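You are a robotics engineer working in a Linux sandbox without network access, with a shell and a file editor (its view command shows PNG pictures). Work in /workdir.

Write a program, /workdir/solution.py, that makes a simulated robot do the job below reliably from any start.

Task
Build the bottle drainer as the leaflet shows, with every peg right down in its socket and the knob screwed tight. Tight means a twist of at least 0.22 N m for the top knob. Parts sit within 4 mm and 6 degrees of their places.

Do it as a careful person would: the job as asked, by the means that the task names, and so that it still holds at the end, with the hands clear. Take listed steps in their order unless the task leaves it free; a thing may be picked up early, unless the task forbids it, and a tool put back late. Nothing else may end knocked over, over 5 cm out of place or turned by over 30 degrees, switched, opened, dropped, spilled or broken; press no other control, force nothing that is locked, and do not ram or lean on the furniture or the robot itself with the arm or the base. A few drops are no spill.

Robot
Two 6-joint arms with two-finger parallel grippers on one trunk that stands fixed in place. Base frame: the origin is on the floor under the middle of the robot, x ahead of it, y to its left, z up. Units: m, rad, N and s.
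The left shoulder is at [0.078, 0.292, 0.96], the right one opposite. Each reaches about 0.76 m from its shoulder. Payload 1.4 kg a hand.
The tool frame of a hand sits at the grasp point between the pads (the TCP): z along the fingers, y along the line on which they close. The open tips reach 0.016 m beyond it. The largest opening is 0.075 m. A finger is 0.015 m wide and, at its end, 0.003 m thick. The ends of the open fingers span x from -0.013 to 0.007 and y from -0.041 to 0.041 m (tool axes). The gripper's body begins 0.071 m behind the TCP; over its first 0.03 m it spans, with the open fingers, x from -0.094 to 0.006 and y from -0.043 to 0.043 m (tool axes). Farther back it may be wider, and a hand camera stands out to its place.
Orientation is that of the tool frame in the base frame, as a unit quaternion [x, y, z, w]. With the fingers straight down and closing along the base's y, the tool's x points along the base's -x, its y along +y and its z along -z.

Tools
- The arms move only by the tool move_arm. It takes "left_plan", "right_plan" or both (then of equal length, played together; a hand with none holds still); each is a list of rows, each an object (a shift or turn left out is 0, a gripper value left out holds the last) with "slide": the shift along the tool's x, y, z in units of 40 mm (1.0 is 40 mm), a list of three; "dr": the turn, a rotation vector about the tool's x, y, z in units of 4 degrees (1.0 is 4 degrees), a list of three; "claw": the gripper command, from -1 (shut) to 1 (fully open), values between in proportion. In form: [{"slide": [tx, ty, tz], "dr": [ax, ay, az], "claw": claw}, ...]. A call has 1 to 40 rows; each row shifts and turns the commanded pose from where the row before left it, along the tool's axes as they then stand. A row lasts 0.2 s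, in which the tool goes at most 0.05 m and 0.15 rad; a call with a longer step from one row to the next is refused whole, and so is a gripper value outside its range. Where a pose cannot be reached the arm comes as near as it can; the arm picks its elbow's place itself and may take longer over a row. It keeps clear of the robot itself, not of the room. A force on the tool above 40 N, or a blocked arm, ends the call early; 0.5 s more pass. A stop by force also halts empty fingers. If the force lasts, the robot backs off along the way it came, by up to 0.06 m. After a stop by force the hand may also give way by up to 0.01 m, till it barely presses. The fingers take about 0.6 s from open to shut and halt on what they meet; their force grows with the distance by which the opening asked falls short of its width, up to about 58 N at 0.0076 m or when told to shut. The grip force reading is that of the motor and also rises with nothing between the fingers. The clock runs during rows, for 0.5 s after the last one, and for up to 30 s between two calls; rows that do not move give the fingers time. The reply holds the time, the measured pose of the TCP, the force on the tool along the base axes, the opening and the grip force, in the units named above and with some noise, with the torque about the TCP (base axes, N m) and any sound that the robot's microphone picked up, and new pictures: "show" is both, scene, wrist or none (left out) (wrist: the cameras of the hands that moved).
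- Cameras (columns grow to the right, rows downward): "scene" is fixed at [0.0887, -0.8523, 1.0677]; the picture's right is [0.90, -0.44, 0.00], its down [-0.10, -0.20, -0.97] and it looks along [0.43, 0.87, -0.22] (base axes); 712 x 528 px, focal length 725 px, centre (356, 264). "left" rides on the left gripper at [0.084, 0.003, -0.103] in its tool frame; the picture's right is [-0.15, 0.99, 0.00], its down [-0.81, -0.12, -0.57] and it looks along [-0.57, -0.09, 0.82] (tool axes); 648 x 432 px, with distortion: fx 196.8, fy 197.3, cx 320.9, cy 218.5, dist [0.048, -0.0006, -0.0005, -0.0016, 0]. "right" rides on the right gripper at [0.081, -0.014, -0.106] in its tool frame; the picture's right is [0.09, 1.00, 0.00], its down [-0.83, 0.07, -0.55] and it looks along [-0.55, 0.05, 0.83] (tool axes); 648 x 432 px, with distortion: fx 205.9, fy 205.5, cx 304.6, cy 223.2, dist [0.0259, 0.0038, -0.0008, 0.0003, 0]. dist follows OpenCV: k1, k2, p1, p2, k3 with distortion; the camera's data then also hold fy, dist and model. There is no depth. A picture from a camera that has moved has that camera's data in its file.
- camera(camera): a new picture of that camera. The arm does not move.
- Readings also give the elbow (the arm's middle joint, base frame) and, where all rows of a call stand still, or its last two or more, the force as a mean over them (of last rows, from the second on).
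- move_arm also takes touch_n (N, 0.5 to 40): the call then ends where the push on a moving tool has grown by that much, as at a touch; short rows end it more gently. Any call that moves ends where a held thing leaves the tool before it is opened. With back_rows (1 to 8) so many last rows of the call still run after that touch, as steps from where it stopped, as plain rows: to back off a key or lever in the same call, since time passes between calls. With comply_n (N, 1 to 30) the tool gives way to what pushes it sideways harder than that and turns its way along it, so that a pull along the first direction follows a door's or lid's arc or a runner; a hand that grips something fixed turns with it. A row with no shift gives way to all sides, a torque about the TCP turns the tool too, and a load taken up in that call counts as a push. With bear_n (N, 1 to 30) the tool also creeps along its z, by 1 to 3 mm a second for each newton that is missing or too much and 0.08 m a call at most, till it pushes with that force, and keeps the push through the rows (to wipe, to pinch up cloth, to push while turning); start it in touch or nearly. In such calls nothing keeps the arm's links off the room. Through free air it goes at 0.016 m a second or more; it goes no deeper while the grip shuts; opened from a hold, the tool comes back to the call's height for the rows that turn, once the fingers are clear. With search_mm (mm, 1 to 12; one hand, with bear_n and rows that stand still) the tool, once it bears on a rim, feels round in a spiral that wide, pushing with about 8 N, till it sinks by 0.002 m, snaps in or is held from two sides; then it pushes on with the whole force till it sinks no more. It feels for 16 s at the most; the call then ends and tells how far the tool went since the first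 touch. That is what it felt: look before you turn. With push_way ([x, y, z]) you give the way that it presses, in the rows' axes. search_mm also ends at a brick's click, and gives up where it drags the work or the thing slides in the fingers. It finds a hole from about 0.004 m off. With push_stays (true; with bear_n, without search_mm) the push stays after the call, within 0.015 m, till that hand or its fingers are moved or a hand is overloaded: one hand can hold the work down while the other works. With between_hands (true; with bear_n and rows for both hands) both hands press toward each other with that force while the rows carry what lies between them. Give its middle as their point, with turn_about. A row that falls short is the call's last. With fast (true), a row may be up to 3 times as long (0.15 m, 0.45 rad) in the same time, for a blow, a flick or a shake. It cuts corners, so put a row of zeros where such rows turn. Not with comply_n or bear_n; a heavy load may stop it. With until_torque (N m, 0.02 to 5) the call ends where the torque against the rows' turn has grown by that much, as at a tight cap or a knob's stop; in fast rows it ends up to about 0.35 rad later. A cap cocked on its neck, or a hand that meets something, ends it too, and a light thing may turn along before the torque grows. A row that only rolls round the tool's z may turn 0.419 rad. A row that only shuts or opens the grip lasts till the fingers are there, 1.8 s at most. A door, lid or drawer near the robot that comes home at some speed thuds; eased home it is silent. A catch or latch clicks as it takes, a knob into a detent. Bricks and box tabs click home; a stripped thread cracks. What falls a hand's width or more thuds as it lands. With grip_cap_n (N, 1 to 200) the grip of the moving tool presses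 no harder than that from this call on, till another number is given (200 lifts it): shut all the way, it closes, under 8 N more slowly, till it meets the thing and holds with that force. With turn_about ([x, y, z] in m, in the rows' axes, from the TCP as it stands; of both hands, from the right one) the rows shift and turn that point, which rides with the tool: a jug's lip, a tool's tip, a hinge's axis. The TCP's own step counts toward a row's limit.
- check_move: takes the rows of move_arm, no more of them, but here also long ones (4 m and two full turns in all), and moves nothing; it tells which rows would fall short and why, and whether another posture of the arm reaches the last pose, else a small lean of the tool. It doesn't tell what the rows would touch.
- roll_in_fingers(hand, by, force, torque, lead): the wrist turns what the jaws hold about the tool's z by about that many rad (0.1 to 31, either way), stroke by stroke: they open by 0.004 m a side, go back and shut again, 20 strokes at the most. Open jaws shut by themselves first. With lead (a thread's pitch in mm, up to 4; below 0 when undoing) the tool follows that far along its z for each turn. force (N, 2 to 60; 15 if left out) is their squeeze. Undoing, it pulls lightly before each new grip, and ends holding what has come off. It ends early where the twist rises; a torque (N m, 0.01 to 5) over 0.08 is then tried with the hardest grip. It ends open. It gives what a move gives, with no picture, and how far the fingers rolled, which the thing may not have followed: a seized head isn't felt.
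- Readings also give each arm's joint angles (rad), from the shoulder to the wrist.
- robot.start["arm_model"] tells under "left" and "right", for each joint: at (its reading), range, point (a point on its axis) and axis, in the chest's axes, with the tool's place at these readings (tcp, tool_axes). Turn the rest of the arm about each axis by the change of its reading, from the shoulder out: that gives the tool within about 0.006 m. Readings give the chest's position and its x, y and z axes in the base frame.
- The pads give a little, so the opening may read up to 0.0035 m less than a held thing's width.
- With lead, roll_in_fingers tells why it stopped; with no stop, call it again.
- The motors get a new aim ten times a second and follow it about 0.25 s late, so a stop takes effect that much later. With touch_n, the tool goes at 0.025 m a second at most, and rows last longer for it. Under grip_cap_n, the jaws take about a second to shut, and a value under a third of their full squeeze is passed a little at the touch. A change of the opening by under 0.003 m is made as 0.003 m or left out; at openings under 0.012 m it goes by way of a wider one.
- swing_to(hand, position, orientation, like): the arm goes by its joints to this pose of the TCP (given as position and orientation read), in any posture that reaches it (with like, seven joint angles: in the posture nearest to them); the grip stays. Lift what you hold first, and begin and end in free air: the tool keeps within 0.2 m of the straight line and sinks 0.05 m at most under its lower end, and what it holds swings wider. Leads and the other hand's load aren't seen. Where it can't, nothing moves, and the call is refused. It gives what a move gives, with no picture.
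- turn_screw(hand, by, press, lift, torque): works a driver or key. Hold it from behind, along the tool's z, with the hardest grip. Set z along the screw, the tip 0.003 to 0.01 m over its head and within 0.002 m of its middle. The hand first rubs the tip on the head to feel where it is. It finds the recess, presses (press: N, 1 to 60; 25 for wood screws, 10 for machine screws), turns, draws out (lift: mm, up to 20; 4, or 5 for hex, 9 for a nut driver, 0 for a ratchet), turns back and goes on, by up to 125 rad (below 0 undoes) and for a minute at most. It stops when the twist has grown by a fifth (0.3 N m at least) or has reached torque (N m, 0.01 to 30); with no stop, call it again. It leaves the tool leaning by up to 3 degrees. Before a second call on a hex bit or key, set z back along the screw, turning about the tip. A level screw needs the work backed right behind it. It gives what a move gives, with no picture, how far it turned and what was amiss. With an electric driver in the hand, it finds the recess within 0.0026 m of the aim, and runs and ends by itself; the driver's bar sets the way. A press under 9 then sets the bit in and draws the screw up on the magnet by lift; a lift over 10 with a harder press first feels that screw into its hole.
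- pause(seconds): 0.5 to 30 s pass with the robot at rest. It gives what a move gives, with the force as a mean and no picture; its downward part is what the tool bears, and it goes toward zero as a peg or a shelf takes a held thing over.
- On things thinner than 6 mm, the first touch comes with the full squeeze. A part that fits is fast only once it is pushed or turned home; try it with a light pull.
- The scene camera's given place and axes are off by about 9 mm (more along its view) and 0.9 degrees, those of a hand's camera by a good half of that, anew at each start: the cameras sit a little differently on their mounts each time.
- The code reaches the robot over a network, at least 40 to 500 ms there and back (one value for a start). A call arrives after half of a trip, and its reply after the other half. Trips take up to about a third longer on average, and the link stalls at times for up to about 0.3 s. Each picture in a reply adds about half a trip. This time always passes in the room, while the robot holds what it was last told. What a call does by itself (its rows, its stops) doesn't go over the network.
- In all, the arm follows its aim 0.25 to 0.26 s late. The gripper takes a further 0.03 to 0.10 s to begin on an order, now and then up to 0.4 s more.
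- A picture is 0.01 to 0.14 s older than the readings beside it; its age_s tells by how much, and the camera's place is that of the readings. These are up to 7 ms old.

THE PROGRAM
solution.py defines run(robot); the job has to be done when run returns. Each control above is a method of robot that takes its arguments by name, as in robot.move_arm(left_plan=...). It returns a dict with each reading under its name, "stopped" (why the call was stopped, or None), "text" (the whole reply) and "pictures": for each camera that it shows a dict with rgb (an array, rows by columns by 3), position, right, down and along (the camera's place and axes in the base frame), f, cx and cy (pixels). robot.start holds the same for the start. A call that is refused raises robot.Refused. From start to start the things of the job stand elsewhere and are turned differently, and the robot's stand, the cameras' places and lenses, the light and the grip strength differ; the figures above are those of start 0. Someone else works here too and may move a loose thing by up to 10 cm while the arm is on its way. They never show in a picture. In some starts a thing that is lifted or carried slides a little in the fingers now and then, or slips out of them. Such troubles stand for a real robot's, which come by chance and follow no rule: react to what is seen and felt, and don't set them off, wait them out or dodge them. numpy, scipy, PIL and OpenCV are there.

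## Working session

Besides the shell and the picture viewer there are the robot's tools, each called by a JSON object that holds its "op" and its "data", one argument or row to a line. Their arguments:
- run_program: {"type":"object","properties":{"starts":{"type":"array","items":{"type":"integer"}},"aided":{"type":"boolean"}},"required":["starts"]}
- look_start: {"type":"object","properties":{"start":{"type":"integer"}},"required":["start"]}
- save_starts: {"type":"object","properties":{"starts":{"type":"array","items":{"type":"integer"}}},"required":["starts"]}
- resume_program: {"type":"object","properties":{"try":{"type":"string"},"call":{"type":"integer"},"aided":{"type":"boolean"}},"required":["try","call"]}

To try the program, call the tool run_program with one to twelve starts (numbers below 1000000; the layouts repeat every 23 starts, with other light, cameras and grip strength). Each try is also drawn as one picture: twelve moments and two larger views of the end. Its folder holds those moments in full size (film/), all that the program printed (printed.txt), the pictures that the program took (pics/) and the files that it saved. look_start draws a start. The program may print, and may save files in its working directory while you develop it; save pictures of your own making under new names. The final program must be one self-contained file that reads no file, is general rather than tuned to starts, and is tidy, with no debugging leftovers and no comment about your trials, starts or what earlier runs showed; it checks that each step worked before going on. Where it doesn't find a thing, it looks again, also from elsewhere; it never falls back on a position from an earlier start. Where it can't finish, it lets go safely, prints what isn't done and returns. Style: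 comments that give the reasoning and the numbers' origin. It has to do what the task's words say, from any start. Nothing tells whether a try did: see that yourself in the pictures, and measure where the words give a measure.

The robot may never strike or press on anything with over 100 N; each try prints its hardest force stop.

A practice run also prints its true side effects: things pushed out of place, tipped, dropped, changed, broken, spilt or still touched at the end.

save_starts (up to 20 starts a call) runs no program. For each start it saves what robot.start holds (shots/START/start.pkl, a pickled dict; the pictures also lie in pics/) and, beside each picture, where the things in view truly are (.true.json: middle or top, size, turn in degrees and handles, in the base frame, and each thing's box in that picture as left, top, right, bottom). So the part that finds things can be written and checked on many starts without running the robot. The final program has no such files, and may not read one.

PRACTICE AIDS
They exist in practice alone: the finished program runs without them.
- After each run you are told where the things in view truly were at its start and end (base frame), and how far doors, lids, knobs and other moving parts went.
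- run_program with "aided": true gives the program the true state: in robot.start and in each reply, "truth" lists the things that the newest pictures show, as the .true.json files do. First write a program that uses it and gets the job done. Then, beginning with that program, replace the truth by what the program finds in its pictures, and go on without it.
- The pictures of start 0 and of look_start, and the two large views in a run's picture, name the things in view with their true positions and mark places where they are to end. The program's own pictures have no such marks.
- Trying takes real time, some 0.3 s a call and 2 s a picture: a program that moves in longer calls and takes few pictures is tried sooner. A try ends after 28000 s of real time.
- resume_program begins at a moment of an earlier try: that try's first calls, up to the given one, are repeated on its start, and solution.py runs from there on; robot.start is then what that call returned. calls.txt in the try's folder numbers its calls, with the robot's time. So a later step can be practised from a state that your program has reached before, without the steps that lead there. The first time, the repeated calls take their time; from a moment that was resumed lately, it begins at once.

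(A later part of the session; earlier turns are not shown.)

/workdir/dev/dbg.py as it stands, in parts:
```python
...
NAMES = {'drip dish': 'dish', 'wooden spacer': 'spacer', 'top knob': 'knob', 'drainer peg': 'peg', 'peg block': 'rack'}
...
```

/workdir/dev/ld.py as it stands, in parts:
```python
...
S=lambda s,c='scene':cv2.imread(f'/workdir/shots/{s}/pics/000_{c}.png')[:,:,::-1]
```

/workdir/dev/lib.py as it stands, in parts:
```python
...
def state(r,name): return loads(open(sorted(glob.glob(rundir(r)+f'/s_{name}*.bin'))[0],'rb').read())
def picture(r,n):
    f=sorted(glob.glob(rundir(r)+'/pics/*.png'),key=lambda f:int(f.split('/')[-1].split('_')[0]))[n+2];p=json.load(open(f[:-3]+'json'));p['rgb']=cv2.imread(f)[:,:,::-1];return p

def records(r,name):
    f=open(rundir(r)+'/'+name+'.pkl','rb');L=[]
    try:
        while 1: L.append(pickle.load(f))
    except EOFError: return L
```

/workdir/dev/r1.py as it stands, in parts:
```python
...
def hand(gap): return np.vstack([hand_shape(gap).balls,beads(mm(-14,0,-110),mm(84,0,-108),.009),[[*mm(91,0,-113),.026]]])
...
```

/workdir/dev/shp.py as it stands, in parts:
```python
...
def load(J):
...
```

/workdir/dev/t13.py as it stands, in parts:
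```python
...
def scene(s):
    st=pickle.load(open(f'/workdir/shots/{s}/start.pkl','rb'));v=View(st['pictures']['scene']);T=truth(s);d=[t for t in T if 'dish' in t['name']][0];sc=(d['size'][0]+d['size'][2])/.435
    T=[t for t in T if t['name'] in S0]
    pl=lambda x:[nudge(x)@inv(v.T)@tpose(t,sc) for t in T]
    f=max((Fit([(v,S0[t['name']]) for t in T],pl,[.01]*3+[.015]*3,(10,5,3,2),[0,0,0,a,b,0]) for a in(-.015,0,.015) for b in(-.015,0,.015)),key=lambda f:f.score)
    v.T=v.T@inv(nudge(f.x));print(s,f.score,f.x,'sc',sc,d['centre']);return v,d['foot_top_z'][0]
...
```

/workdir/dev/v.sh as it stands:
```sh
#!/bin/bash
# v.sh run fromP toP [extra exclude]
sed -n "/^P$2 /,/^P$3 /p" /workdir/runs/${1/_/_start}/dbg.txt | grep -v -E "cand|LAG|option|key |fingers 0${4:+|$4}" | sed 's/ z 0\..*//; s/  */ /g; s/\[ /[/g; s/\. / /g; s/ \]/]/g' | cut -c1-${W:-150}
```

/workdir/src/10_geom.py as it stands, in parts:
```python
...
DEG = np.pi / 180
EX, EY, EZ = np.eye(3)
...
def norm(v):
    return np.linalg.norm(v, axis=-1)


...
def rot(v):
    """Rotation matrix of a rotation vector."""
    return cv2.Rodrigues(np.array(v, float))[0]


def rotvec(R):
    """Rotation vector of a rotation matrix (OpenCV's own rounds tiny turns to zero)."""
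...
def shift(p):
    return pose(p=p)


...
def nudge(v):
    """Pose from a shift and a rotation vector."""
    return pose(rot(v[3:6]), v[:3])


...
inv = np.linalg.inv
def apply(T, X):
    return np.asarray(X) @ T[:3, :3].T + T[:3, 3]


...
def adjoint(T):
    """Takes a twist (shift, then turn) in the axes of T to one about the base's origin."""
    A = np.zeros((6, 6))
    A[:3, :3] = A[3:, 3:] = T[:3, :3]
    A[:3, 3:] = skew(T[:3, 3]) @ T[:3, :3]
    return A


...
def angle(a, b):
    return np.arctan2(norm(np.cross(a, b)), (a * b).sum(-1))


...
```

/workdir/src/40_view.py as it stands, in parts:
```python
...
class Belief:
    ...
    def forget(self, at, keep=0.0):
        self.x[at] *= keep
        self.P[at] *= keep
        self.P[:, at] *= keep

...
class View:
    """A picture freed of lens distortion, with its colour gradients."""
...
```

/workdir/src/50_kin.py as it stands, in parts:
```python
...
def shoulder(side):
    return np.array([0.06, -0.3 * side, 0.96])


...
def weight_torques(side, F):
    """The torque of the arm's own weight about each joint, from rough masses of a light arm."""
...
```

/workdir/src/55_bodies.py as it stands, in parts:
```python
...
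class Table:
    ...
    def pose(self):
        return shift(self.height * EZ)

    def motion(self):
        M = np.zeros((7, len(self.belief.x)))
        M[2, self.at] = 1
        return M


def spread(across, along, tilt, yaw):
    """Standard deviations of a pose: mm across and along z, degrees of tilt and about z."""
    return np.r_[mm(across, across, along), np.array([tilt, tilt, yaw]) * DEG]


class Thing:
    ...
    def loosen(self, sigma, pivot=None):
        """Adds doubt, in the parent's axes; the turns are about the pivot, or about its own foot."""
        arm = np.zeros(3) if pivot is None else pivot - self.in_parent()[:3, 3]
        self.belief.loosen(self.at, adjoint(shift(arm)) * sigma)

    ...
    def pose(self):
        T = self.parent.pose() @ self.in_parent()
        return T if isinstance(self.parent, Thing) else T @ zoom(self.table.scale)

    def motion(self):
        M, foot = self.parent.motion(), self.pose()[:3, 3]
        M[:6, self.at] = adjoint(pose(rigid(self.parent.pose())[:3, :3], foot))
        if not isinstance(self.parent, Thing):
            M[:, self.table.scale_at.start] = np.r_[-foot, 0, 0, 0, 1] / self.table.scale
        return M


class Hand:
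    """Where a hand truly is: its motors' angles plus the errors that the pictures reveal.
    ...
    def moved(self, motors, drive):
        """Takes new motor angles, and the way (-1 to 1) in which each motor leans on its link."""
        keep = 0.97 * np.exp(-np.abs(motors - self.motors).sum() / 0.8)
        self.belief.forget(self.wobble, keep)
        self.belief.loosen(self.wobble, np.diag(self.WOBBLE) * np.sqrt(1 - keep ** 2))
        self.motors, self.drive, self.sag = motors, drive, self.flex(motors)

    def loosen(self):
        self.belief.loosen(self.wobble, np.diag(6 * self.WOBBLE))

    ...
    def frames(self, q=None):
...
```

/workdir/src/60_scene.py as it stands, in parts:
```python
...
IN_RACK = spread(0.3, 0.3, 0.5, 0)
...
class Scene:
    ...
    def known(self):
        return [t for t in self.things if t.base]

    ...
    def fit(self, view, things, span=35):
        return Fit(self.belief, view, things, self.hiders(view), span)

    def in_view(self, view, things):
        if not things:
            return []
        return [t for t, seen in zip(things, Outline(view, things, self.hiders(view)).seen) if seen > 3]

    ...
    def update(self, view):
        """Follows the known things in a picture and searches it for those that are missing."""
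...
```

```bash
cd /workdir/dev && cat > k1.py <<'E'
from lib import *
r=sys.argv[1];c=state(r,'end');S=c.scene;b=S.belief;V=records(r,'views');V=[v for v in V if not(v['n']<=10)]
tr={}
for n,x in records(r,'calls'):
    for t in x.get('truth') or []: tr[(t['name'],tuple(t['centre']))]=t
tr=list(tr.values());A=[];B=[]
for t in tr:
    n=NAMES.get(t['name'],t['name']);cs=[x for x in S.known() if x.name==n]
    if cs:
        x=min(cs,key=lambda x:norm(x.pose()[:2,3]-t['centre'][:2]));A.append(x.pose()[:2,3]);B.append(t['centre'][:2])
views=[View(picture(r,v['shot']),c.arms[v['arm']=='right'].camera) for v in V]
Hand.WOBBLE=Hand.WOBBLE*0+[.02,.03,.04,.04,.03,.03]
b.P[:]=0;b.loosen(S.table.scale_at,np.eye(1)*1e-6)
for t in S.things:
    if t.parent is S.table: t.loosen(spread(4,.15,.05,2))
    elif t.name=='peg': t.loosen(IN_RACK)
out=[];W={}
for p in range(3):
    if p==2: b.P[:]=0
    for k,(v,view) in enumerate(zip(V,views)):
        for a,s in zip(c.arms,v['state']): a.hand.moved(*s[:2]);a.hand.gap=s[2]
        h=view.camera.hand;b.forget(h.wobble);b.loosen(h.wobble,np.diag(Hand.WOBBLE))
        if p: b.x[h.wobble]=W[k]
        th=S.in_view(view,S.known());f=S.fit(view,th,span=10 if p==0 else 0);W[k]=b.x[h.wobble].copy()
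        if p==2:
            T=view.camera.pose();M=adjoint(inv(T))@view.camera.motion()[:6]
            out.append(dict(v,side=h.side,motors=h.motors,drive=h.drive,Tm=T,C=M@b.P@M.T,score=f.score,hits=f.hits.sum(),mount=view.camera.mount))
# similarity gauge from truth
A=[];B=[]
for t in tr:
    n=NAMES.get(t['name'],t['name']);cs=[x for x in S.known() if x.name==n]
    if cs:
        x=min(cs,key=lambda x:norm(x.pose()[:2,3]-t['centre'][:2]));A.append(apply(x.pose(),EZ*.05)[:2]@[1,1j]);B.append(np.array(t['centre'][:2])@[1,1j])
A=np.array(A);B=np.array(B);k,d=np.linalg.lstsq(np.c_[A,A*0+1],B,rcond=None)[0]
zt=np.mean([t['foot_top_z'][0] for t in tr if 'hub' in t['name'] or 'spacer' in t['name'] or 'dish' in t['name']])
print(r,'gauge',abs(k).round(4),(np.angle(k)/DEG).round(2),'res',(abs(k*A+d-B)*1e3).round(1),'scores',np.array([o['score'] for o in out]).round(2).min())
for o in out:
    T=o['Tm'];p=k*(T[:2,3]@[1,1j])+d;o['Tm']=pose(rot(np.angle(k)*EZ)@T[:3,:3],[p.real,p.imag,zt+abs(k)*(T[2,3]-S.table.height)])
pickle.dump(out,open(f'cam_{r}.pkl','wb'))
E
export OMP_NUM_THREADS=1; time (printf '%s\n' 1 3 4 5 6 7 | xargs -P2 -I{} python k1.py 014_{})
```

```text
014_3 gauge 0.9994 -0.15 res [0.2 0.5 0.2 0.5 0.3 0.3 0.3 0.4 0.7 0.7 0.6 0.5 0.5 0.4 0.4 0.4] scores 0.63
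014_1 gauge 0.9961 0.44 res [0.4 0.5 0.9 0.6 0.2 0.5 0.3 0.7 0.3 0.4 0.5 0.5 0.4 0.3 0.5 0.2] scores 0.43
014_4 gauge 1.0012 -0.05 res [0.3 0.6 0.8 0.3 0.4 0.3 0.6 0.6 0.3 0.1 0.5 0.1 0.2 0.2 0.3 0.5] scores 0.57
014_5 gauge 1.0021 -0.19 res [0.6 0.5 0.3 0.6 0.2 0.6 0.4 0.5 0.4 0.6 0.4 0.4 0.4 0.5 0.1 0.6] scores 0.46
014_6 gauge 0.9994 -0.04 res [0.2 0.6 0.9 0.2 0.3 0.5 0.5 0.6 0.3 0.3 0.4 0.3 0.4 0.3 0.3 0.7] scores 0.52
014_7 gauge 0.9999 0.16 res [0.6 0.8 0.9 0.4 0.7 0.5 0.2 0.7 0.6 0.8 0.5 0.7 0.7 0.4 0.4 0.4] scores 0.58
real	1m33.672s
user	2m49.992s
sys	0m6.076s
```

```bash
cd /workdir/dev && ls cam_*.pkl && cat > k2.py <<'E'
from lib import *
from scipy.optimize import least_squares
D={}
for s in (1,3,4,5,6,7):
    for o in pickle.load(open(f'cam_014_{s}.pkl','rb')):
        if o['hits']>120 and o['score']>.5:
            o['tau']=weight_torques(o['side'],frames(o['side'],o['motors']));D.setdefault((s,o['side']),[]).append(o)
PR=dict(off=[.01,.02,.02,.06,.04,.06],foot=[.008,.005,.005,.008,.01,1e-5],cam=[.003,.003,.005,.005,.005,.005],flex=[1e-6,1e-3,1e-3,5e-3,1e-2,1e-2],gain=[.01]*6,play=[.002]*6,
 sin=[.01]*6,cos=[.01]*6,sin2=[.005]*6,cos2=[.005]*6,link=[.002,.002,.002,.005,.005,.005]*5)
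def model(o,p):
    m=o['motors'];g=lambda k:p.get(k,0);s=o['side'];mc=m-[0,.5,1.5,0,1.57,0]
    q=m+p['off']+(Hand.FLEX+g('flex'))*o['tau']-(Hand.PLAY+g('play'))*o['drive']+g('gain')*mc+g('sin')*np.sin(mc)+g('cos')*(np.cos(mc)-1)+g('sin2')*np.sin(2*mc)+g('cos2')*(np.cos(2*mc)-1)
    at=shift(shoulder(s));F=frames(s,q);T=F[6]
    if 'link' in p:
        for k in range(4,-1,-1): T=F[k]@nudge(p['link'][6*k:6*k+6])@inv(F[k])@T
    return at@nudge(p['foot']+[0,0,0,0,-.015,0])@inv(at)@T@o['mount']@nudge(p['cam'])
def err(o,p):
    E=inv(model(o,p))@o['Tm'];return np.r_[E[:3,3],rotvec(E)]
def fit(O,keys):
    sg=np.concatenate([PR[k] for k in keys]);ix=np.cumsum([0]+[len(PR[k]) for k in keys])
    un=lambda x:{k:(x*sg)[a:b] for k,a,b in zip(keys,ix,ix[1:])}
    Wt=[np.linalg.cholesky(inv(o['C']+np.diag([.0004**2]*3+[.0012**2]*3))).T for o in O]
    r=least_squares(lambda x:np.concatenate([w@err(o,un(x)) for o,w in zip(O,Wt)]+[x]),0*sg,method='lm',max_nfev=4*len(sg)+4)
    p=un(r.x);E=np.array([err(o,p) for o in O]);return p,E,2*r.cost,2*r.cost+np.linalg.slogdet(r.jac.T@r.jac)[1]
if __name__=='__main__':
  base=['off','foot','cam']
  for k,O in D.items():
    line=''
    for extra in ([],['flex'],['gain'],['play'],['sin','cos'],['link']):
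        p,E,c,ev=fit(O,base+extra);line+=' | %s %.1f %.1f %d/%d'%(extra[:1],norm(E[:,:3]).mean()*1e3,norm(E[:,3:]).mean()*1e3,c,ev)
        if not extra: p0=p
    print(k,len(O),line);print('    ',{k:(v*1e3).round() for k,v in p0.items()})
E
OMP_NUM_THREADS=1 python k2.py
```

```text
cam_014_1.pkl
cam_014_3.pkl
cam_014_4.pkl
cam_014_5.pkl
cam_014_6.pkl
cam_014_7.pkl
(1, -1) 20  | [] 1.0 3.4 194/303 | ['flex'] 1.0 3.3 184/308 | ['gain'] 0.9 2.9 157/299 | ['play'] 1.0 3.3 183/313 | ['sin'] 1.0 2.6 142/304 | ['link'] 0.9 3.0 159/323
     {'off': array([ -7.,  12.,  -5., -30., -29., -33.]), 'foot': array([-8.,  0., -1.,  1., -8.,  0.]), 'cam': array([ 6., -3., -4., -2.,  3., -1.])}
(1, 1) 21  | [] 1.3 3.8 395/505 | ['flex'] 1.3 3.7 383/507 | ['gain'] 1.3 3.6 368/511 | ['play'] 1.2 3.7 362/493 | ['sin'] 1.2 3.6 339/503 | ['link'] 1.1 3.5 318/484
     {'off': array([15.,  3., 15., 63., 36., 51.]), 'foot': array([18., -2., -4., -1., -9.,  0.]), 'cam': array([ -1.,  -2.,   4., -10.,   2.,   3.])}
(3, -1) 21  | [] 1.6 4.1 476/586 | ['flex'] 1.6 3.9 436/561 | ['gain'] 1.6 3.9 426/569 | ['play'] 1.7 4.1 462/595 | ['sin'] 1.6 3.7 405/568 | ['link'] 1.4 3.9 357/521
     {'off': array([  2.,   7.,   8., -71.,   4., -25.]), 'foot': array([-14.,  -1.,   2.,   0.,  -6.,  -0.]), 'cam': array([ 2.,  7., -0.,  6., -2., -2.])}
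(3, 1) 22  | [] 0.7 2.4 129/241 | ['flex'] 0.7 2.2 110/237 | ['gain'] 0.7 2.2 113/259 | ['play'] 0.7 2.3 117/252 | ['sin'] 0.7 2.1 102/269 | ['link'] 0.6 2.3 96/264
     {'off': array([ -1.,   5., -10.,  47.,   2., -24.]), 'foot': array([ 9.,  1., -3., -3.,  2., -0.]), 'cam': array([ 6.,  7.,  2., -7.,  4.,  0.])}
(4, -1) 21  | [] 1.8 3.7 506/614 | ['flex'] 1.8 3.5 479/602 | ['gain'] 1.8 3.7 484/625 | ['play'] 1.8 3.7 495/626 | ['sin'] 1.7 3.7 462/622 | ['link'] 1.6 3.4 350/512
     {'off': array([ -7.,   9.,  -1., -59.,  -5., -55.]), 'foot': array([-13.,  -4.,   3.,  -1.,   2.,   0.]), 'cam': array([ 2.,  2.,  1., -1., -4., -4.])}
(4, 1) 21  | [] 0.9 2.7 133/243 | ['flex'] 0.8 2.4 123/246 | ['gain'] 0.9 2.4 111/253 | ['play'] 0.9 2.5 130/261 | ['sin'] 0.9 2.3 109/270 | ['link'] 0.8 2.4 103/267
     {'off': array([  5.,  -3.,   6.,  11.,  12., -15.]), 'foot': array([ 5.,  1., -2.,  3.,  1.,  0.]), 'cam': array([-3.,  4.,  4., -5.,  4.,  4.])}
(5, -1) 19  | [] 1.1 3.2 133/239 | ['flex'] 1.1 3.1 118/239 | ['gain'] 1.1 3.1 119/258 | ['play'] 1.1 3.0 121/250 | ['sin'] 1.1 3.1 115/274 | ['link'] 1.1 3.1 119/278
     {'off': array([ -4.,   7.,   4.,  14., -17.,  -2.]), 'foot': array([ 4.,  1., -1.,  2., -4.,  0.]), 'cam': array([ 2., -5.,  0., -1.,  2.,  0.])}
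(5, 1) 22  | [] 1.1 2.9 179/291 | ['flex'] 1.1 2.8 159/286 | ['gain'] 1.1 2.7 158/304 | ['play'] 1.1 2.8 164/298 | ['sin'] 1.0 2.6 144/312 | ['link'] 0.9 2.8 152/322
     {'off': array([ -5.,  14.,   0.,  -9., -16., -57.]), 'foot': array([ -2.,   1.,  -1.,  -0., -11.,  -0.]), 'cam': array([  5.,   1., -11.,   5.,  -4.,  -7.])}
(6, -1) 21  | [] 0.9 2.2 131/242 | ['flex'] 0.9 1.9 112/238 | ['gain'] 0.9 1.9 113/258 | ['play'] 0.9 2.2 115/249 | ['sin'] 0.9 1.8 109/274 | ['link'] 0.8 2.1 104/273
     {'off': array([  4.,   7.,   1.,  25.,  10., -39.]), 'foot': array([ 6., -1., -3., -1., -7., -0.]), 'cam': array([-5., -4.,  2., -5.,  7.,  7.])}
(6, 1) 22  | [] 0.9 2.9 141/253 | ['flex'] 0.9 2.7 133/260 | ['gain'] 0.8 2.7 129/274 | ['play'] 0.8 2.5 109/244 | ['sin'] 0.8 2.6 119/286 | ['link'] 0.8 2.8 121/290
     {'off': array([  2.,  -4.,   7.,  -3.,   4., -12.]), 'foot': array([ 1.,  1., -1., -0.,  2.,  0.]), 'cam': array([-5., -2., -3.,  8., -2.,  2.])}
(7, -1) 21  | [] 1.0 3.1 127/235 | ['flex'] 1.0 3.0 122/244 | ['gain'] 0.9 3.0 119/260 | ['play'] 1.0 3.2 125/254 | ['sin'] 0.9 2.9 115/276 | ['link'] 0.8 3.1 115/277
     {'off': array([ -3.,   9.,   0.,  -5.,  -8., -19.]), 'foot': array([-1., -0., -1.,  0., -7.,  0.]), 'cam': array([-7.,  0.,  0., -2., -2.,  2.])}
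(7, 1) 22  | [] 1.1 3.3 219/330 | ['flex'] 1.1 3.4 205/332 | ['gain'] 1.1 3.4 198/343 | ['play'] 1.1 3.4 204/338 | ['sin'] 1.0 3.5 193/360 | ['link'] 1.0 3.3 166/336
     {'off': array([  8.,   9.,  11.,  18.,  30., -29.]), 'foot': array([  8.,   3.,  -2.,   1., -13.,   0.]), 'cam': array([ 2., -1.,  3., -2.,  2.,  0.])}
```

```bash
cd /workdir/dev && cat > k3.py <<'E'
import k2
from k2 import *
def model(o,p):
    m=o['motors'];g=lambda k:p.get(k,0);s=o['side'];mc=m-[0,.5,1.5,0,1.57,0]
    q=m+p['off']+(Hand.FLEX+g('flex'))*o['tau']-(Hand.PLAY+g('play'))*o['drive']+g('gain')*mc
    at=shift(shoulder(s));F=frames(s,q);T=F[6]
    for k in range(6,-1,-1):
        if 'L%d'%k in p: T=F[k]@shift(p['L%d'%k])@inv(F[k])@T
    if 'tool' in p: T=T@nudge(p['tool'])
    return at@nudge(p['foot']+[0,0,0,0,-.015,0])@inv(at)@T@o['mount']@nudge(p['cam'])
k2.model=model
PR.update({'L%d'%k:[.015]*3 for k in range(7)},tool=[.015]*3+[.05]*3)
if __name__=='__main__':
  base=['off','foot','cam']
  for k in [(1,-1),(1,1),(3,-1),(3,1),(4,-1),(7,1)]:
    O=D[k];print(k)
    for extra in ([],['L0'],['L1'],['L2'],['L3'],['L4'],['L6'],['tool']):
        p,E,c,ev=fit(O,base+extra);print('   %s %.1f %.1f %d/%d'%(extra[:1],norm(E[:,:3]).mean()*1e3,norm(E[:,3:]).mean()*1e3,c,ev),*[(v*1e3).round().astype(int) for k,v in p.items()])
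E
OMP_NUM_THREADS=1 python k3.py
```

```text
(1, -1)
   [] 1.0 3.4 194/303 [ -7  12  -5 -30 -29 -33] [-8  0 -1  1 -8  0] [ 6 -3 -4 -2  3 -1]
   ['L0'] 1.0 3.4 186/312 [ -7  13  -8 -29 -29 -33] [-8  0  0  1 -7  0] [ 6 -3 -4 -2  3 -1] [-1  0 -1]
   ['L1'] 1.0 3.4 192/320 [ -8   4   3 -30 -29 -33] [-8  0 -1  1 -8  0] [ 6 -3 -4 -2  2 -1] [2 0 0]
   ['L2'] 1.0 3.4 191/318 [ -8  12  -4 -32 -29 -33] [-8  0 -1  1 -8  0] [ 6 -3 -4 -2  2 -1] [-1  0  0]
   ['L3'] 1.0 3.4 186/317 [ -8  12  -8 -28 -29 -33] [-8  0 -2  1 -8  0] [ 6 -4 -3 -2  2 -1] [ 0  0 -1]
   ['L4'] 1.0 3.4 192/319 [ -8  12  -5 -30 -29 -34] [-8  0 -1  1 -7  0] [ 6 -2 -5 -2  2 -1] [0 0 1]
   ['L6'] 1.0 3.4 188/305 [ -7  12  -5 -30 -29 -31] [-8  0 -1  1 -8  0] [ 0  0  0 -2  1  1] [ 4  7 -1]
   ['tool'] 1.0 3.4 188/315 [ -7  12  -5 -30 -29 -21] [-8  0 -1  1 -8  0] [0 0 0 0 0 0] [ 4  7 -1 -1 -2 11]
(1, 1)
   [] 1.3 3.8 395/505 [15  3 15 63 36 51] [18 -2 -4 -1 -9  0] [ -1  -2   4 -10   2   3]
   ['L0'] 1.2 3.8 390/516 [15  4 12 64 36 50] [18 -2  0 -1 -9  0] [ -1  -1   4 -10   2   3] [-1  0 -4]
   ['L1'] 1.2 3.8 368/496 [15  8  9 64 36 50] [18 -2 -3 -1 -9  0] [ -1  -2   4 -10   2   3] [-1  0 -1]
   ['L2'] 1.3 3.8 393/520 [15  3  8 69 36 50] [18 -2 -4 -1 -9  0] [ -1  -2   4 -10   2   3] [1 0 0]
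   ['L3'] 1.3 3.8 384/516 [15  4 12 64 36 50] [18 -2 -4 -1 -9  0] [-1 -2  4 -9  2  3] [ 0  0 -1]
   ['L4'] 1.2 3.8 379/507 [15  4 14 62 37 50] [18 -2 -4  0 -9  0] [ -1   0   1 -10   3   3] [0 1 3]
   ['L6'] 1.3 3.8 394/512 [15  3 15 63 36 51] [18 -2 -4 -1 -9  0] [  0   0   0 -10   2   2] [-1 -1  4]
   ['tool'] 1.3 3.8 390/518 [15  3 15 63 36 30] [18 -2 -4 -1 -9  0] [0 0 0 0 0 0] [ -1   0   3  -3 -10  21]
(3, -1)
   [] 1.6 4.1 476/586 [  2   7   8 -71   4 -25] [-14  -1   2   0  -6   0] [ 2  7  0  6 -2 -2]
   ['L0'] 1.7 4.0 472/599 [  2   8   7 -71   4 -26] [-14  -1   0   0  -5   0] [ 2  7  0  6 -2 -2] [0 0 1]
   ['L1'] 1.5 3.9 426/554 [  2   8   8 -71   4 -26] [-14   0   1   0  -6   0] [ 2  6  0  6 -2 -2] [0 0 2]
   ['L2'] 1.6 4.0 460/588 [  2   9  -5 -59   5 -26] [-14  -1   1   0  -5   0] [ 2  7  0  6 -2 -2] [ 3  0 -1]
   ['L3'] 1.7 4.0 474/606 [  2   8   7 -71   4 -26] [-14  -1   2   0  -6   0] [ 2  7  0  6 -2 -2] [0 0 0]
   ['L4'] 1.6 4.0 458/586 [  2   8   6 -71   5 -26] [-14  -1   1   0  -5   0] [ 2  2  5  6 -3 -2] [ 0 -1 -7]
   ['L6'] 1.6 4.1 470/589 [  2   7   8 -71   4 -25] [-14  -1   1   0  -6   0] [ 0  0  0  6 -2 -1] [-5  1 -4]
   ['tool'] 1.6 4.1 468/597 [  2   7   8 -71   4 -15] [-14  -1   1   0  -6   0] [0 0 0 0 0 0] [-4  1 -4  1  7 10]
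(3, 1)
   [] 0.7 2.4 129/241 [ -1   5 -10  47   2 -24] [ 9  1 -3 -3  2  0] [ 6  7  2 -7  4  0]
   ['L0'] 0.7 2.4 127/257 [ -1   5 -11  47   2 -24] [ 9  2  0 -3  2  0] [ 6  7  2 -7  4  0] [ 0  0 -3]
   ['L1'] 0.7 2.4 122/253 [ -1  -2  -3  47   2 -24] [ 9  2 -3 -3  2  0] [ 6  7  2 -7  4  0] [ 2  0 -1]
   ['L2'] 0.7 2.4 128/259 [ -1   5   2  34   2 -24] [ 9  1 -3 -3  2  0] [ 6  6  2 -7  4  0] [-3  0  0]
   ['L3'] 0.7 2.4 120/255 [ -1   5 -12  48   2 -24] [ 8  2 -4 -3  3  0] [ 6  6  3 -7  4  0] [ 0  0 -1]
   ['L4'] 0.7 2.3 122/252 [ -2   5 -10  47   3 -25] [ 9  1 -4 -2  2  0] [ 6  4  7 -7  4  0] [ 0  1 -5]
   ['L6'] 0.7 2.4 120/241 [ -1   5 -10  47   2 -26] [ 9  1 -4 -3  2  0] [ 0  0  0 -7  3  2] [-6  6 -2]
   ['tool'] 0.7 2.4 117/248 [ -1   5 -10  47   2 -14] [ 9  1 -3 -3  2  0] [0 0 0 0 0 0] [ -7   6  -3  -4  -7 -13]
(4, -1)
   [] 1.8 3.7 506/614 [ -7   9  -1 -59  -5 -55] [-13  -4   3  -1   2   0] [ 2  2  1 -1 -4 -4]
   ['L0'] 1.8 3.6 468/593 [-10   8   0 -60  -3 -58] [-13  -3   0  -1   2   0] [ 2  2  1 -2 -5 -5] [ 1 -2  3]
   ['L1'] 1.6 3.5 387/514 [-10   5   5 -61  -3 -57] [-13  -3   3  -1   2   0] [ 1  2  1 -2 -5 -5] [ 1 -2  2]
   ['L2'] 1.8 3.6 474/601 [-10   9  -6 -55  -3 -58] [-13  -3   3  -1   2   0] [ 2  3  1 -1 -5 -5] [ 1 -2  0]
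   ['L3'] 1.8 3.6 470/600 [-10   8   0 -59  -3 -58] [-13  -3   4  -1   2   0] [ 2  3  1 -2 -5 -5] [ 0 -2  1]
   ['L4'] 1.8 3.6 497/624 [ -8   8  -1 -59  -4 -56] [-13  -4   3  -1   2   0] [ 2  1  2 -1 -4 -4] [ 0 -1 -2]
   ['L6'] 1.8 3.7 505/622 [ -7   9  -1 -59  -5 -55] [-13  -4   3  -1   2   0] [ 0  0  0 -1 -4 -3] [-2  2 -1]
   ['tool'] 1.8 3.7 503/630 [ -7   9  -1 -59  -5 -33] [-13  -4   3  -1   2   0] [0 0 0 0 0 0] [-2  2 -1  6 -1 22]
(7, 1)
   [] 1.1 3.3 219/330 [  8   9  11  18  30 -29] [  8   3  -2   1 -13   0] [ 2 -1  3 -2  2  0]
   ['L0'] 1.1 3.3 195/324 [  8  11   7  19  31 -29] [  8   3   0   1 -13   0] [ 2  0  3 -2  2  0] [-1  0 -3]
   ['L1'] 1.1 3.3 207/337 [  8  10  10  17  31 -29] [  8   3  -2   2 -13   0] [ 2 -1  3 -2  2  1] [ 0  0 -1]
   ['L2'] 1.1 3.3 198/327 [  8   9   3  25  31 -29] [  9   3  -3   2 -12   0] [ 2 -1  3 -2  2  0] [ 2  0 -1]
   ['L3'] 1.0 3.3 189/324 [  8  12   8  17  31 -30] [  8   3  -3   2 -14   0] [ 2 -1  3 -1  2  0] [ 1  0 -1]
   ['L4'] 1.1 3.3 194/324 [  8  12   9  16  30 -29] [  8   3  -2   1 -14   0] [ 2  1  1 -1  2  0] [1 0 2]
   ['L6'] 1.1 3.3 218/338 [  8   9  11  18  30 -30] [  8   3  -2   1 -13   0] [ 0  0  0 -2  2  1] [0 2 3]
   ['tool'] 1.1 3.3 218/347 [  8   9  11  18  30 -17] [  8   3  -2   1 -13   0] [0 0 0 0 0 0] [  0   2   3  -2  -1 -13]
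```

```bash
cd /workdir/dev && cat > k4.py <<'E'
from k3 import *
for k in [(1,1),(4,-1)]:
    O=D[k];p,E,c,ev=fit(O,['off','foot','cam','L1']);print(k)
    for o,e in zip(O,E):
        R=o['Tm'][:3,:3];print(o['n'],o['motors'].round(2),(R@e[:3]*1e3).round(1),(R@e[3:]*1e3).round(0),round(o['score'],2),int(o['hits']))
for r in ('014_1','014_4'):
  for nm in ('key','end'):
    c=state(r,nm);b=c.scene.belief;sd=np.sqrt(np.diag(b.P));a=c.arms[r=='014_1']
    print(r,nm,*[(b.x[at]*1e3).round().astype(int) for at in(a.hand.offsets,a.hand.footing,a.camera.at)],b.x[:2]);print('        ',*[(sd[at]*1e3).round(1) for at in(a.hand.offsets,a.hand.footing,a.camera.at)])
E
OMP_NUM_THREADS=1 python k4.py; cd ..; W=110 dev/v.sh 014_1 37 60
```

```text
(1, 1)
16 [-0.29 -0.4   1.99  1.14  1.59  0.03] [0.9 0.5 0.4] [-1.  2. -1.] 0.66 550
17 [-0.21  0.63  0.74  1.36  1.62  0.16] [-3.5 -3.2 -2. ] [  2.   4. -11.] 0.73 430
18 [ 0.62 -0.26  1.93  0.8   1.54 -0.02] [-0.  -1.4  0.3] [2. 1. 2.] 0.66 579
19 [-0.28  0.27  1.38  0.95  1.15 -0.68] [0.3 0.3 0.1] [-1. -2.  0.] 0.68 711
20 [0.64 0.1  1.46 1.3  1.67 0.54] [0.8 0.2 0.1] [2. 0. 2.] 0.65 590
21 [ 0.46  0.42  1.72  0.13  1.55 -0.03] [0.6 0.4 0.3] [-1.  0.  2.] 0.7 777
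39 [ 0.77  0.08  2.88 -0.92  2.35  0.31] [-0.5  0.  -0. ] [ 2.  1. -1.] 0.66 879
40 [-0.76  0.06  2.44  0.16  0.63 -0.87] [-0.6  0.8  0.2] [-0. -0. -3.] 0.64 658
41 [1.24 0.29 1.62 1.21 2.71 1.34] [ 0.5  0.1 -0.4] [-3. -3. -1.] 0.69 740
42 [ 0.79  0.25  1.88  0.39  1.38 -0.23] [-0.  -0.5  0.8] [-1.  1.  4.] 0.74 577
43 [ 0.18  0.19  2.88 -1.09  0.76 -0.34] [-0.2 -0.2 -0. ] [2. 1. 2.] 0.6 533
44 [ 0.04  0.86  1.26  0.23  0.45 -0.84] [-0.1  1.6  1.2] [-3. -3.  2.] 0.69 560
45 [1.04 1.25 0.64 0.91 2.09 0.82] [-0.3 -0.2 -0.7] [ 1. -1.  4.] 0.66 623
46 [ 0.66 -0.28  2.35  0.46  2.42  0.89] [0.1 0.5 0.2] [2. 2. 0.] 0.69 615
47 [-0.41  0.2   1.81  1.34  0.75 -1.65] [ 1.4 -0.7  0.1] [-1. -3.  0.] 0.64 547
48 [ 0.23  0.61  2.1  -0.64  1.63  0.24] [ 0.2 -0.1  0.3] [-1.  0. -4.] 0.67 406
49 [-0.32  0.29  1.52  1.26  1.55  0.35] [ 1.1  0.7 -0.5] [-2. -3.  3.] 0.71 491
50 [ 1.13  0.67  1.98 -0.23  2.58  0.72] [ 0.5  0.  -1. ] [ 1. -3. -2.] 0.7 661
51 [ 0.61 -0.37  2.62 -0.29  1.5  -0.25] [-0.1 -0.5  0.3] [2. 4. 1.] 0.66 608
52 [-0.28 -0.57  2.2   0.69  1.58  0.09] [ 0.4  0.7 -0.5] [ 0. -0.  3.] 0.7 489
53 [ 0.33  0.37  2.27  0.03  0.64 -1.1 ] [ 0.3 -0.9  1.4] [-1.  3.  4.] 0.66 532
(4, -1)
11 [-0.29 -0.4   2.02  1.08  1.59  0.02] [-0.9  0.2  1.2] [ 2. -1.  0.] 0.71 370
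12 [-0.21  0.67  0.8   1.39  1.65  0.25] [-1.8  1.4  1. ] [-3.  2. -5.] 0.67 258
13 [ 0.59 -0.21  1.93  0.87  1.56  0.05] [ 0.4 -0.3  0.2] [-1. -2.  5.] 0.67 669
14 [ 0.45 -0.24  1.79  1.03  1.58  0.06] [-1.2 -1.  -0.2] [-2. -1. -3.] 0.65 637
15 [0.6  0.13 1.48 1.37 1.71 0.61] [-0.6  0.7 -0.3] [-1. -0.  0.] 0.68 588
22 [-0.2   1.16  0.43  1.22  0.98 -0.82] [ 4.4  0.7 -2.8] [-0.  5. -3.] 0.63 584
23 [ 0.42  0.24  2.84 -0.8   2.01  0.36] [ 0.4 -2.2 -0.8] [-1.  1. -1.] 0.69 596
24 [1.18 0.46 1.36 0.97 2.43 0.95] [ 0.3  0.5 -0.8] [ 1. -2.  1.] 0.62 364
25 [-0.47 -0.48  2.45  0.59  0.71 -0.63] [-0.8  0.3  0.8] [0. 1. 1.] 0.66 556
26 [ 0.86  0.59  1.85  0.39  1.46 -0.95] [-1.7 -0.8 -0.3] [ 0. -1.  5.] 0.72 312
27 [-0.4   0.81  1.8  -0.26  0.66 -0.54] [-1.9  0.2  0.9] [-0. -3. -3.] 0.67 551
28 [ 0.06 -0.03  1.69  1.13  1.53  0.68] [-1.7  0.6 -0. ] [ 1. -3.  2.] 0.73 453
29 [0.81 1.22 0.64 1.35 1.64 0.86] [0.1 1.2 1. ] [ 1. -2.  2.] 0.8 636
30 [-0.23  0.42  1.66  1.27  0.68 -1.21] [-0.5 -0.4  0.3] [ 1. -5. -0.] 0.65 731
31 [ 0.11  0.11  2.83 -0.65  0.61 -0.57] [ 1.5  0.1 -0. ] [2. 3. 0.] 0.6 419
32 [ 0.88  0.73  1.79 -0.2   2.18  0.62] [ 0.5 -0.2  0.4] [1. 2. 0.] 0.71 700
33 [ 0.81 -0.54  2.37  0.48  2.14  0.37] [ 0.4 -1.5 -0.3] [-0. -1.  1.] 0.66 321
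34 [0.06 0.19 2.34 0.12 1.45 0.55] [ 0.3 -0.2 -0.4] [ 2.  0. -1.] 0.74 544
35 [ 0.87  0.76  1.    1.38  1.29 -0.76] [-1.9  0.1  0.5] [ 1. -3.  3.] 0.68 391
36 [ 0.72  0.69  2.04 -0.67  1.34 -0.12] [-0.7  0.1 -0.1] [ 2.  2. -0.] 0.64 546
37 [-0.49  0.41  2.18  0.43  1.23 -0.97] [-2.3 -0.1 -0.2] [-0. -3.  2.] 0.63 223
014_1 key [-2  8 -3 70 38 57] [ 10  -2  -3  -2 -21   0] [-2 -2  4 -9 10 -4] [0.719 1.042]
         [4.5 2.7 4.6 4.  2.  3.2] [5.7 2.2 2.3 1.7 2.2 0. ] [0.4 0.2 0.2 1.4 2.5 1.5]
014_1 end [ 2  6  5 67 36 57] [  9  -2  -1  -2 -22   0] [ -2  -3   4 -12   7  -3] [0.72  1.036]
         [4.1 1.2 1.  1.  0.7 1.9] [5.6 2.1 2.1 0.7 1.1 0. ] [0.2 0.1 0.2 0.6 1.4 1.3]
014_4 key [ -1   6  -9 -53  -3 -46] [ -7  -2   1   1 -13   0] [  2   4   1   0 -11   1] [0.714 0.962]
         [4.4 3.9 6.6 6.5 2.9 4.1] [5.7 2.2 2.3 2.2 2.8 0. ] [0.5 0.2 0.2 1.7 2.9 1.2]
014_4 end [ -1   4  -2 -54  -4 -46] [ -6  -3   2   0 -14   0] [  2   3   1  -2 -10   1] [0.716 0.957]
         [4.1 1.3 1.2 1.1 0.8 1.9] [5.6 2.1 2.1 0.7 1.1 0. ] [0.2 0.1 0.2 0.7 1.5 1. ]
P37 c63 t225 left [-0.2 0.8 -0.4] dis 0.49/124 gre 0.46/95 red 0.50/171 spa 0.65/70 rac 0.74/390 rac 0.52/33
 second try True
 found rack [0.517 -0.386] 0.86
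 found knob [0.601 -0.42] 0.68
P38 c66 t239 right [10.6 -13.2 1.2] dis 0.75/391 gre! 0.18/99 red 0.48/159 spa 0.60/44 kno 0.68/44 rac 0.49/28
P39 c69 t253 right [-0.5 0.1 0.5] dis 0.62/360 gre 0.39/111 red 0.52/160 spa 0.61/15 rac 0.71/251 rac 0.79/422
P40 c71 t261 right [-0.3 1.4 0.3] dis 0.60/273 gre 0.44/88 red 0.33/57 spa 0.74/28 rac 0.69/186 rac 0.70/395
P41 c74 t273 right [-0.7 0.3 0.6] dis 0.66/265 gre 0.48/120 red 0.51/136 spa 0.73/35 kno 0.05/2 rac 0.86/351 r
P42 c76 t278 right [0.2 0.1 -0.5] dis 0.78/376 red 0.50/144 rac 0.80/258
P43 c78 t285 right [0.3 1.1 -0.2] dis 0.64/347 gre 0.60/193 red 0.45/94 spa 0.63/19 rac 0.61/229
P44 c80 t293 right [-1.1 0.5 0.5] dis 0.80/328 red 0.54/169 spa 0.61/27 rac 0.66/287
P45 c82 t301 right [-0.2 0.4 -0.8] dis 0.68/415 gre 0.46/118 red 0.45/60 spa 0.80/12 rac 0.75/332
P46 c84 t311 right [0.6 0.6 -0.1] dis 0.76/358 gre 0.47/177 rac 0.71/356
P47 c86 t318 right [-0.4 -1.4 -0.5] dis 0.58/233 gre 0.47/186 red 0.38/54 spa 0.56/15 rac 0.58/128 rac 0.92/23
P48 c88 t325 right [-0.4 0.1 -0.6] dis 0.71/282 gre 0.56/193 red 0.53/51 kno 0.85/10 rac 0.82/70
P49 c90 t332 right [-0.5 1.4 0.3] dis 0.74/237 gre 0.59/223 kno 0.30/11 rac 0.79/224
P50 c92 t341 right [0.3 -0.7 0.2] dis 0.61/301 gre 0.40/50 red 0.41/52 spa 0.78/7 kno 0.36/4 rac 0.80/380 rac 
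P51 c94 t348 right [1.1 0.4 -0] dis 0.71/307 gre 0.57/177 red 0.46/127 spa 0.56/16 rac 0.74/295
P52 c96 t354 right [0.4 0.7 0.3] dis 0.68/270 gre 0.53/148 kno 0.50/10 rac 0.80/283
P53 c98 t360 right [-0 0.6 -0.1] dis 0.70/439 red 0.50/146 spa 0.69/30 rac 0.67/186
```

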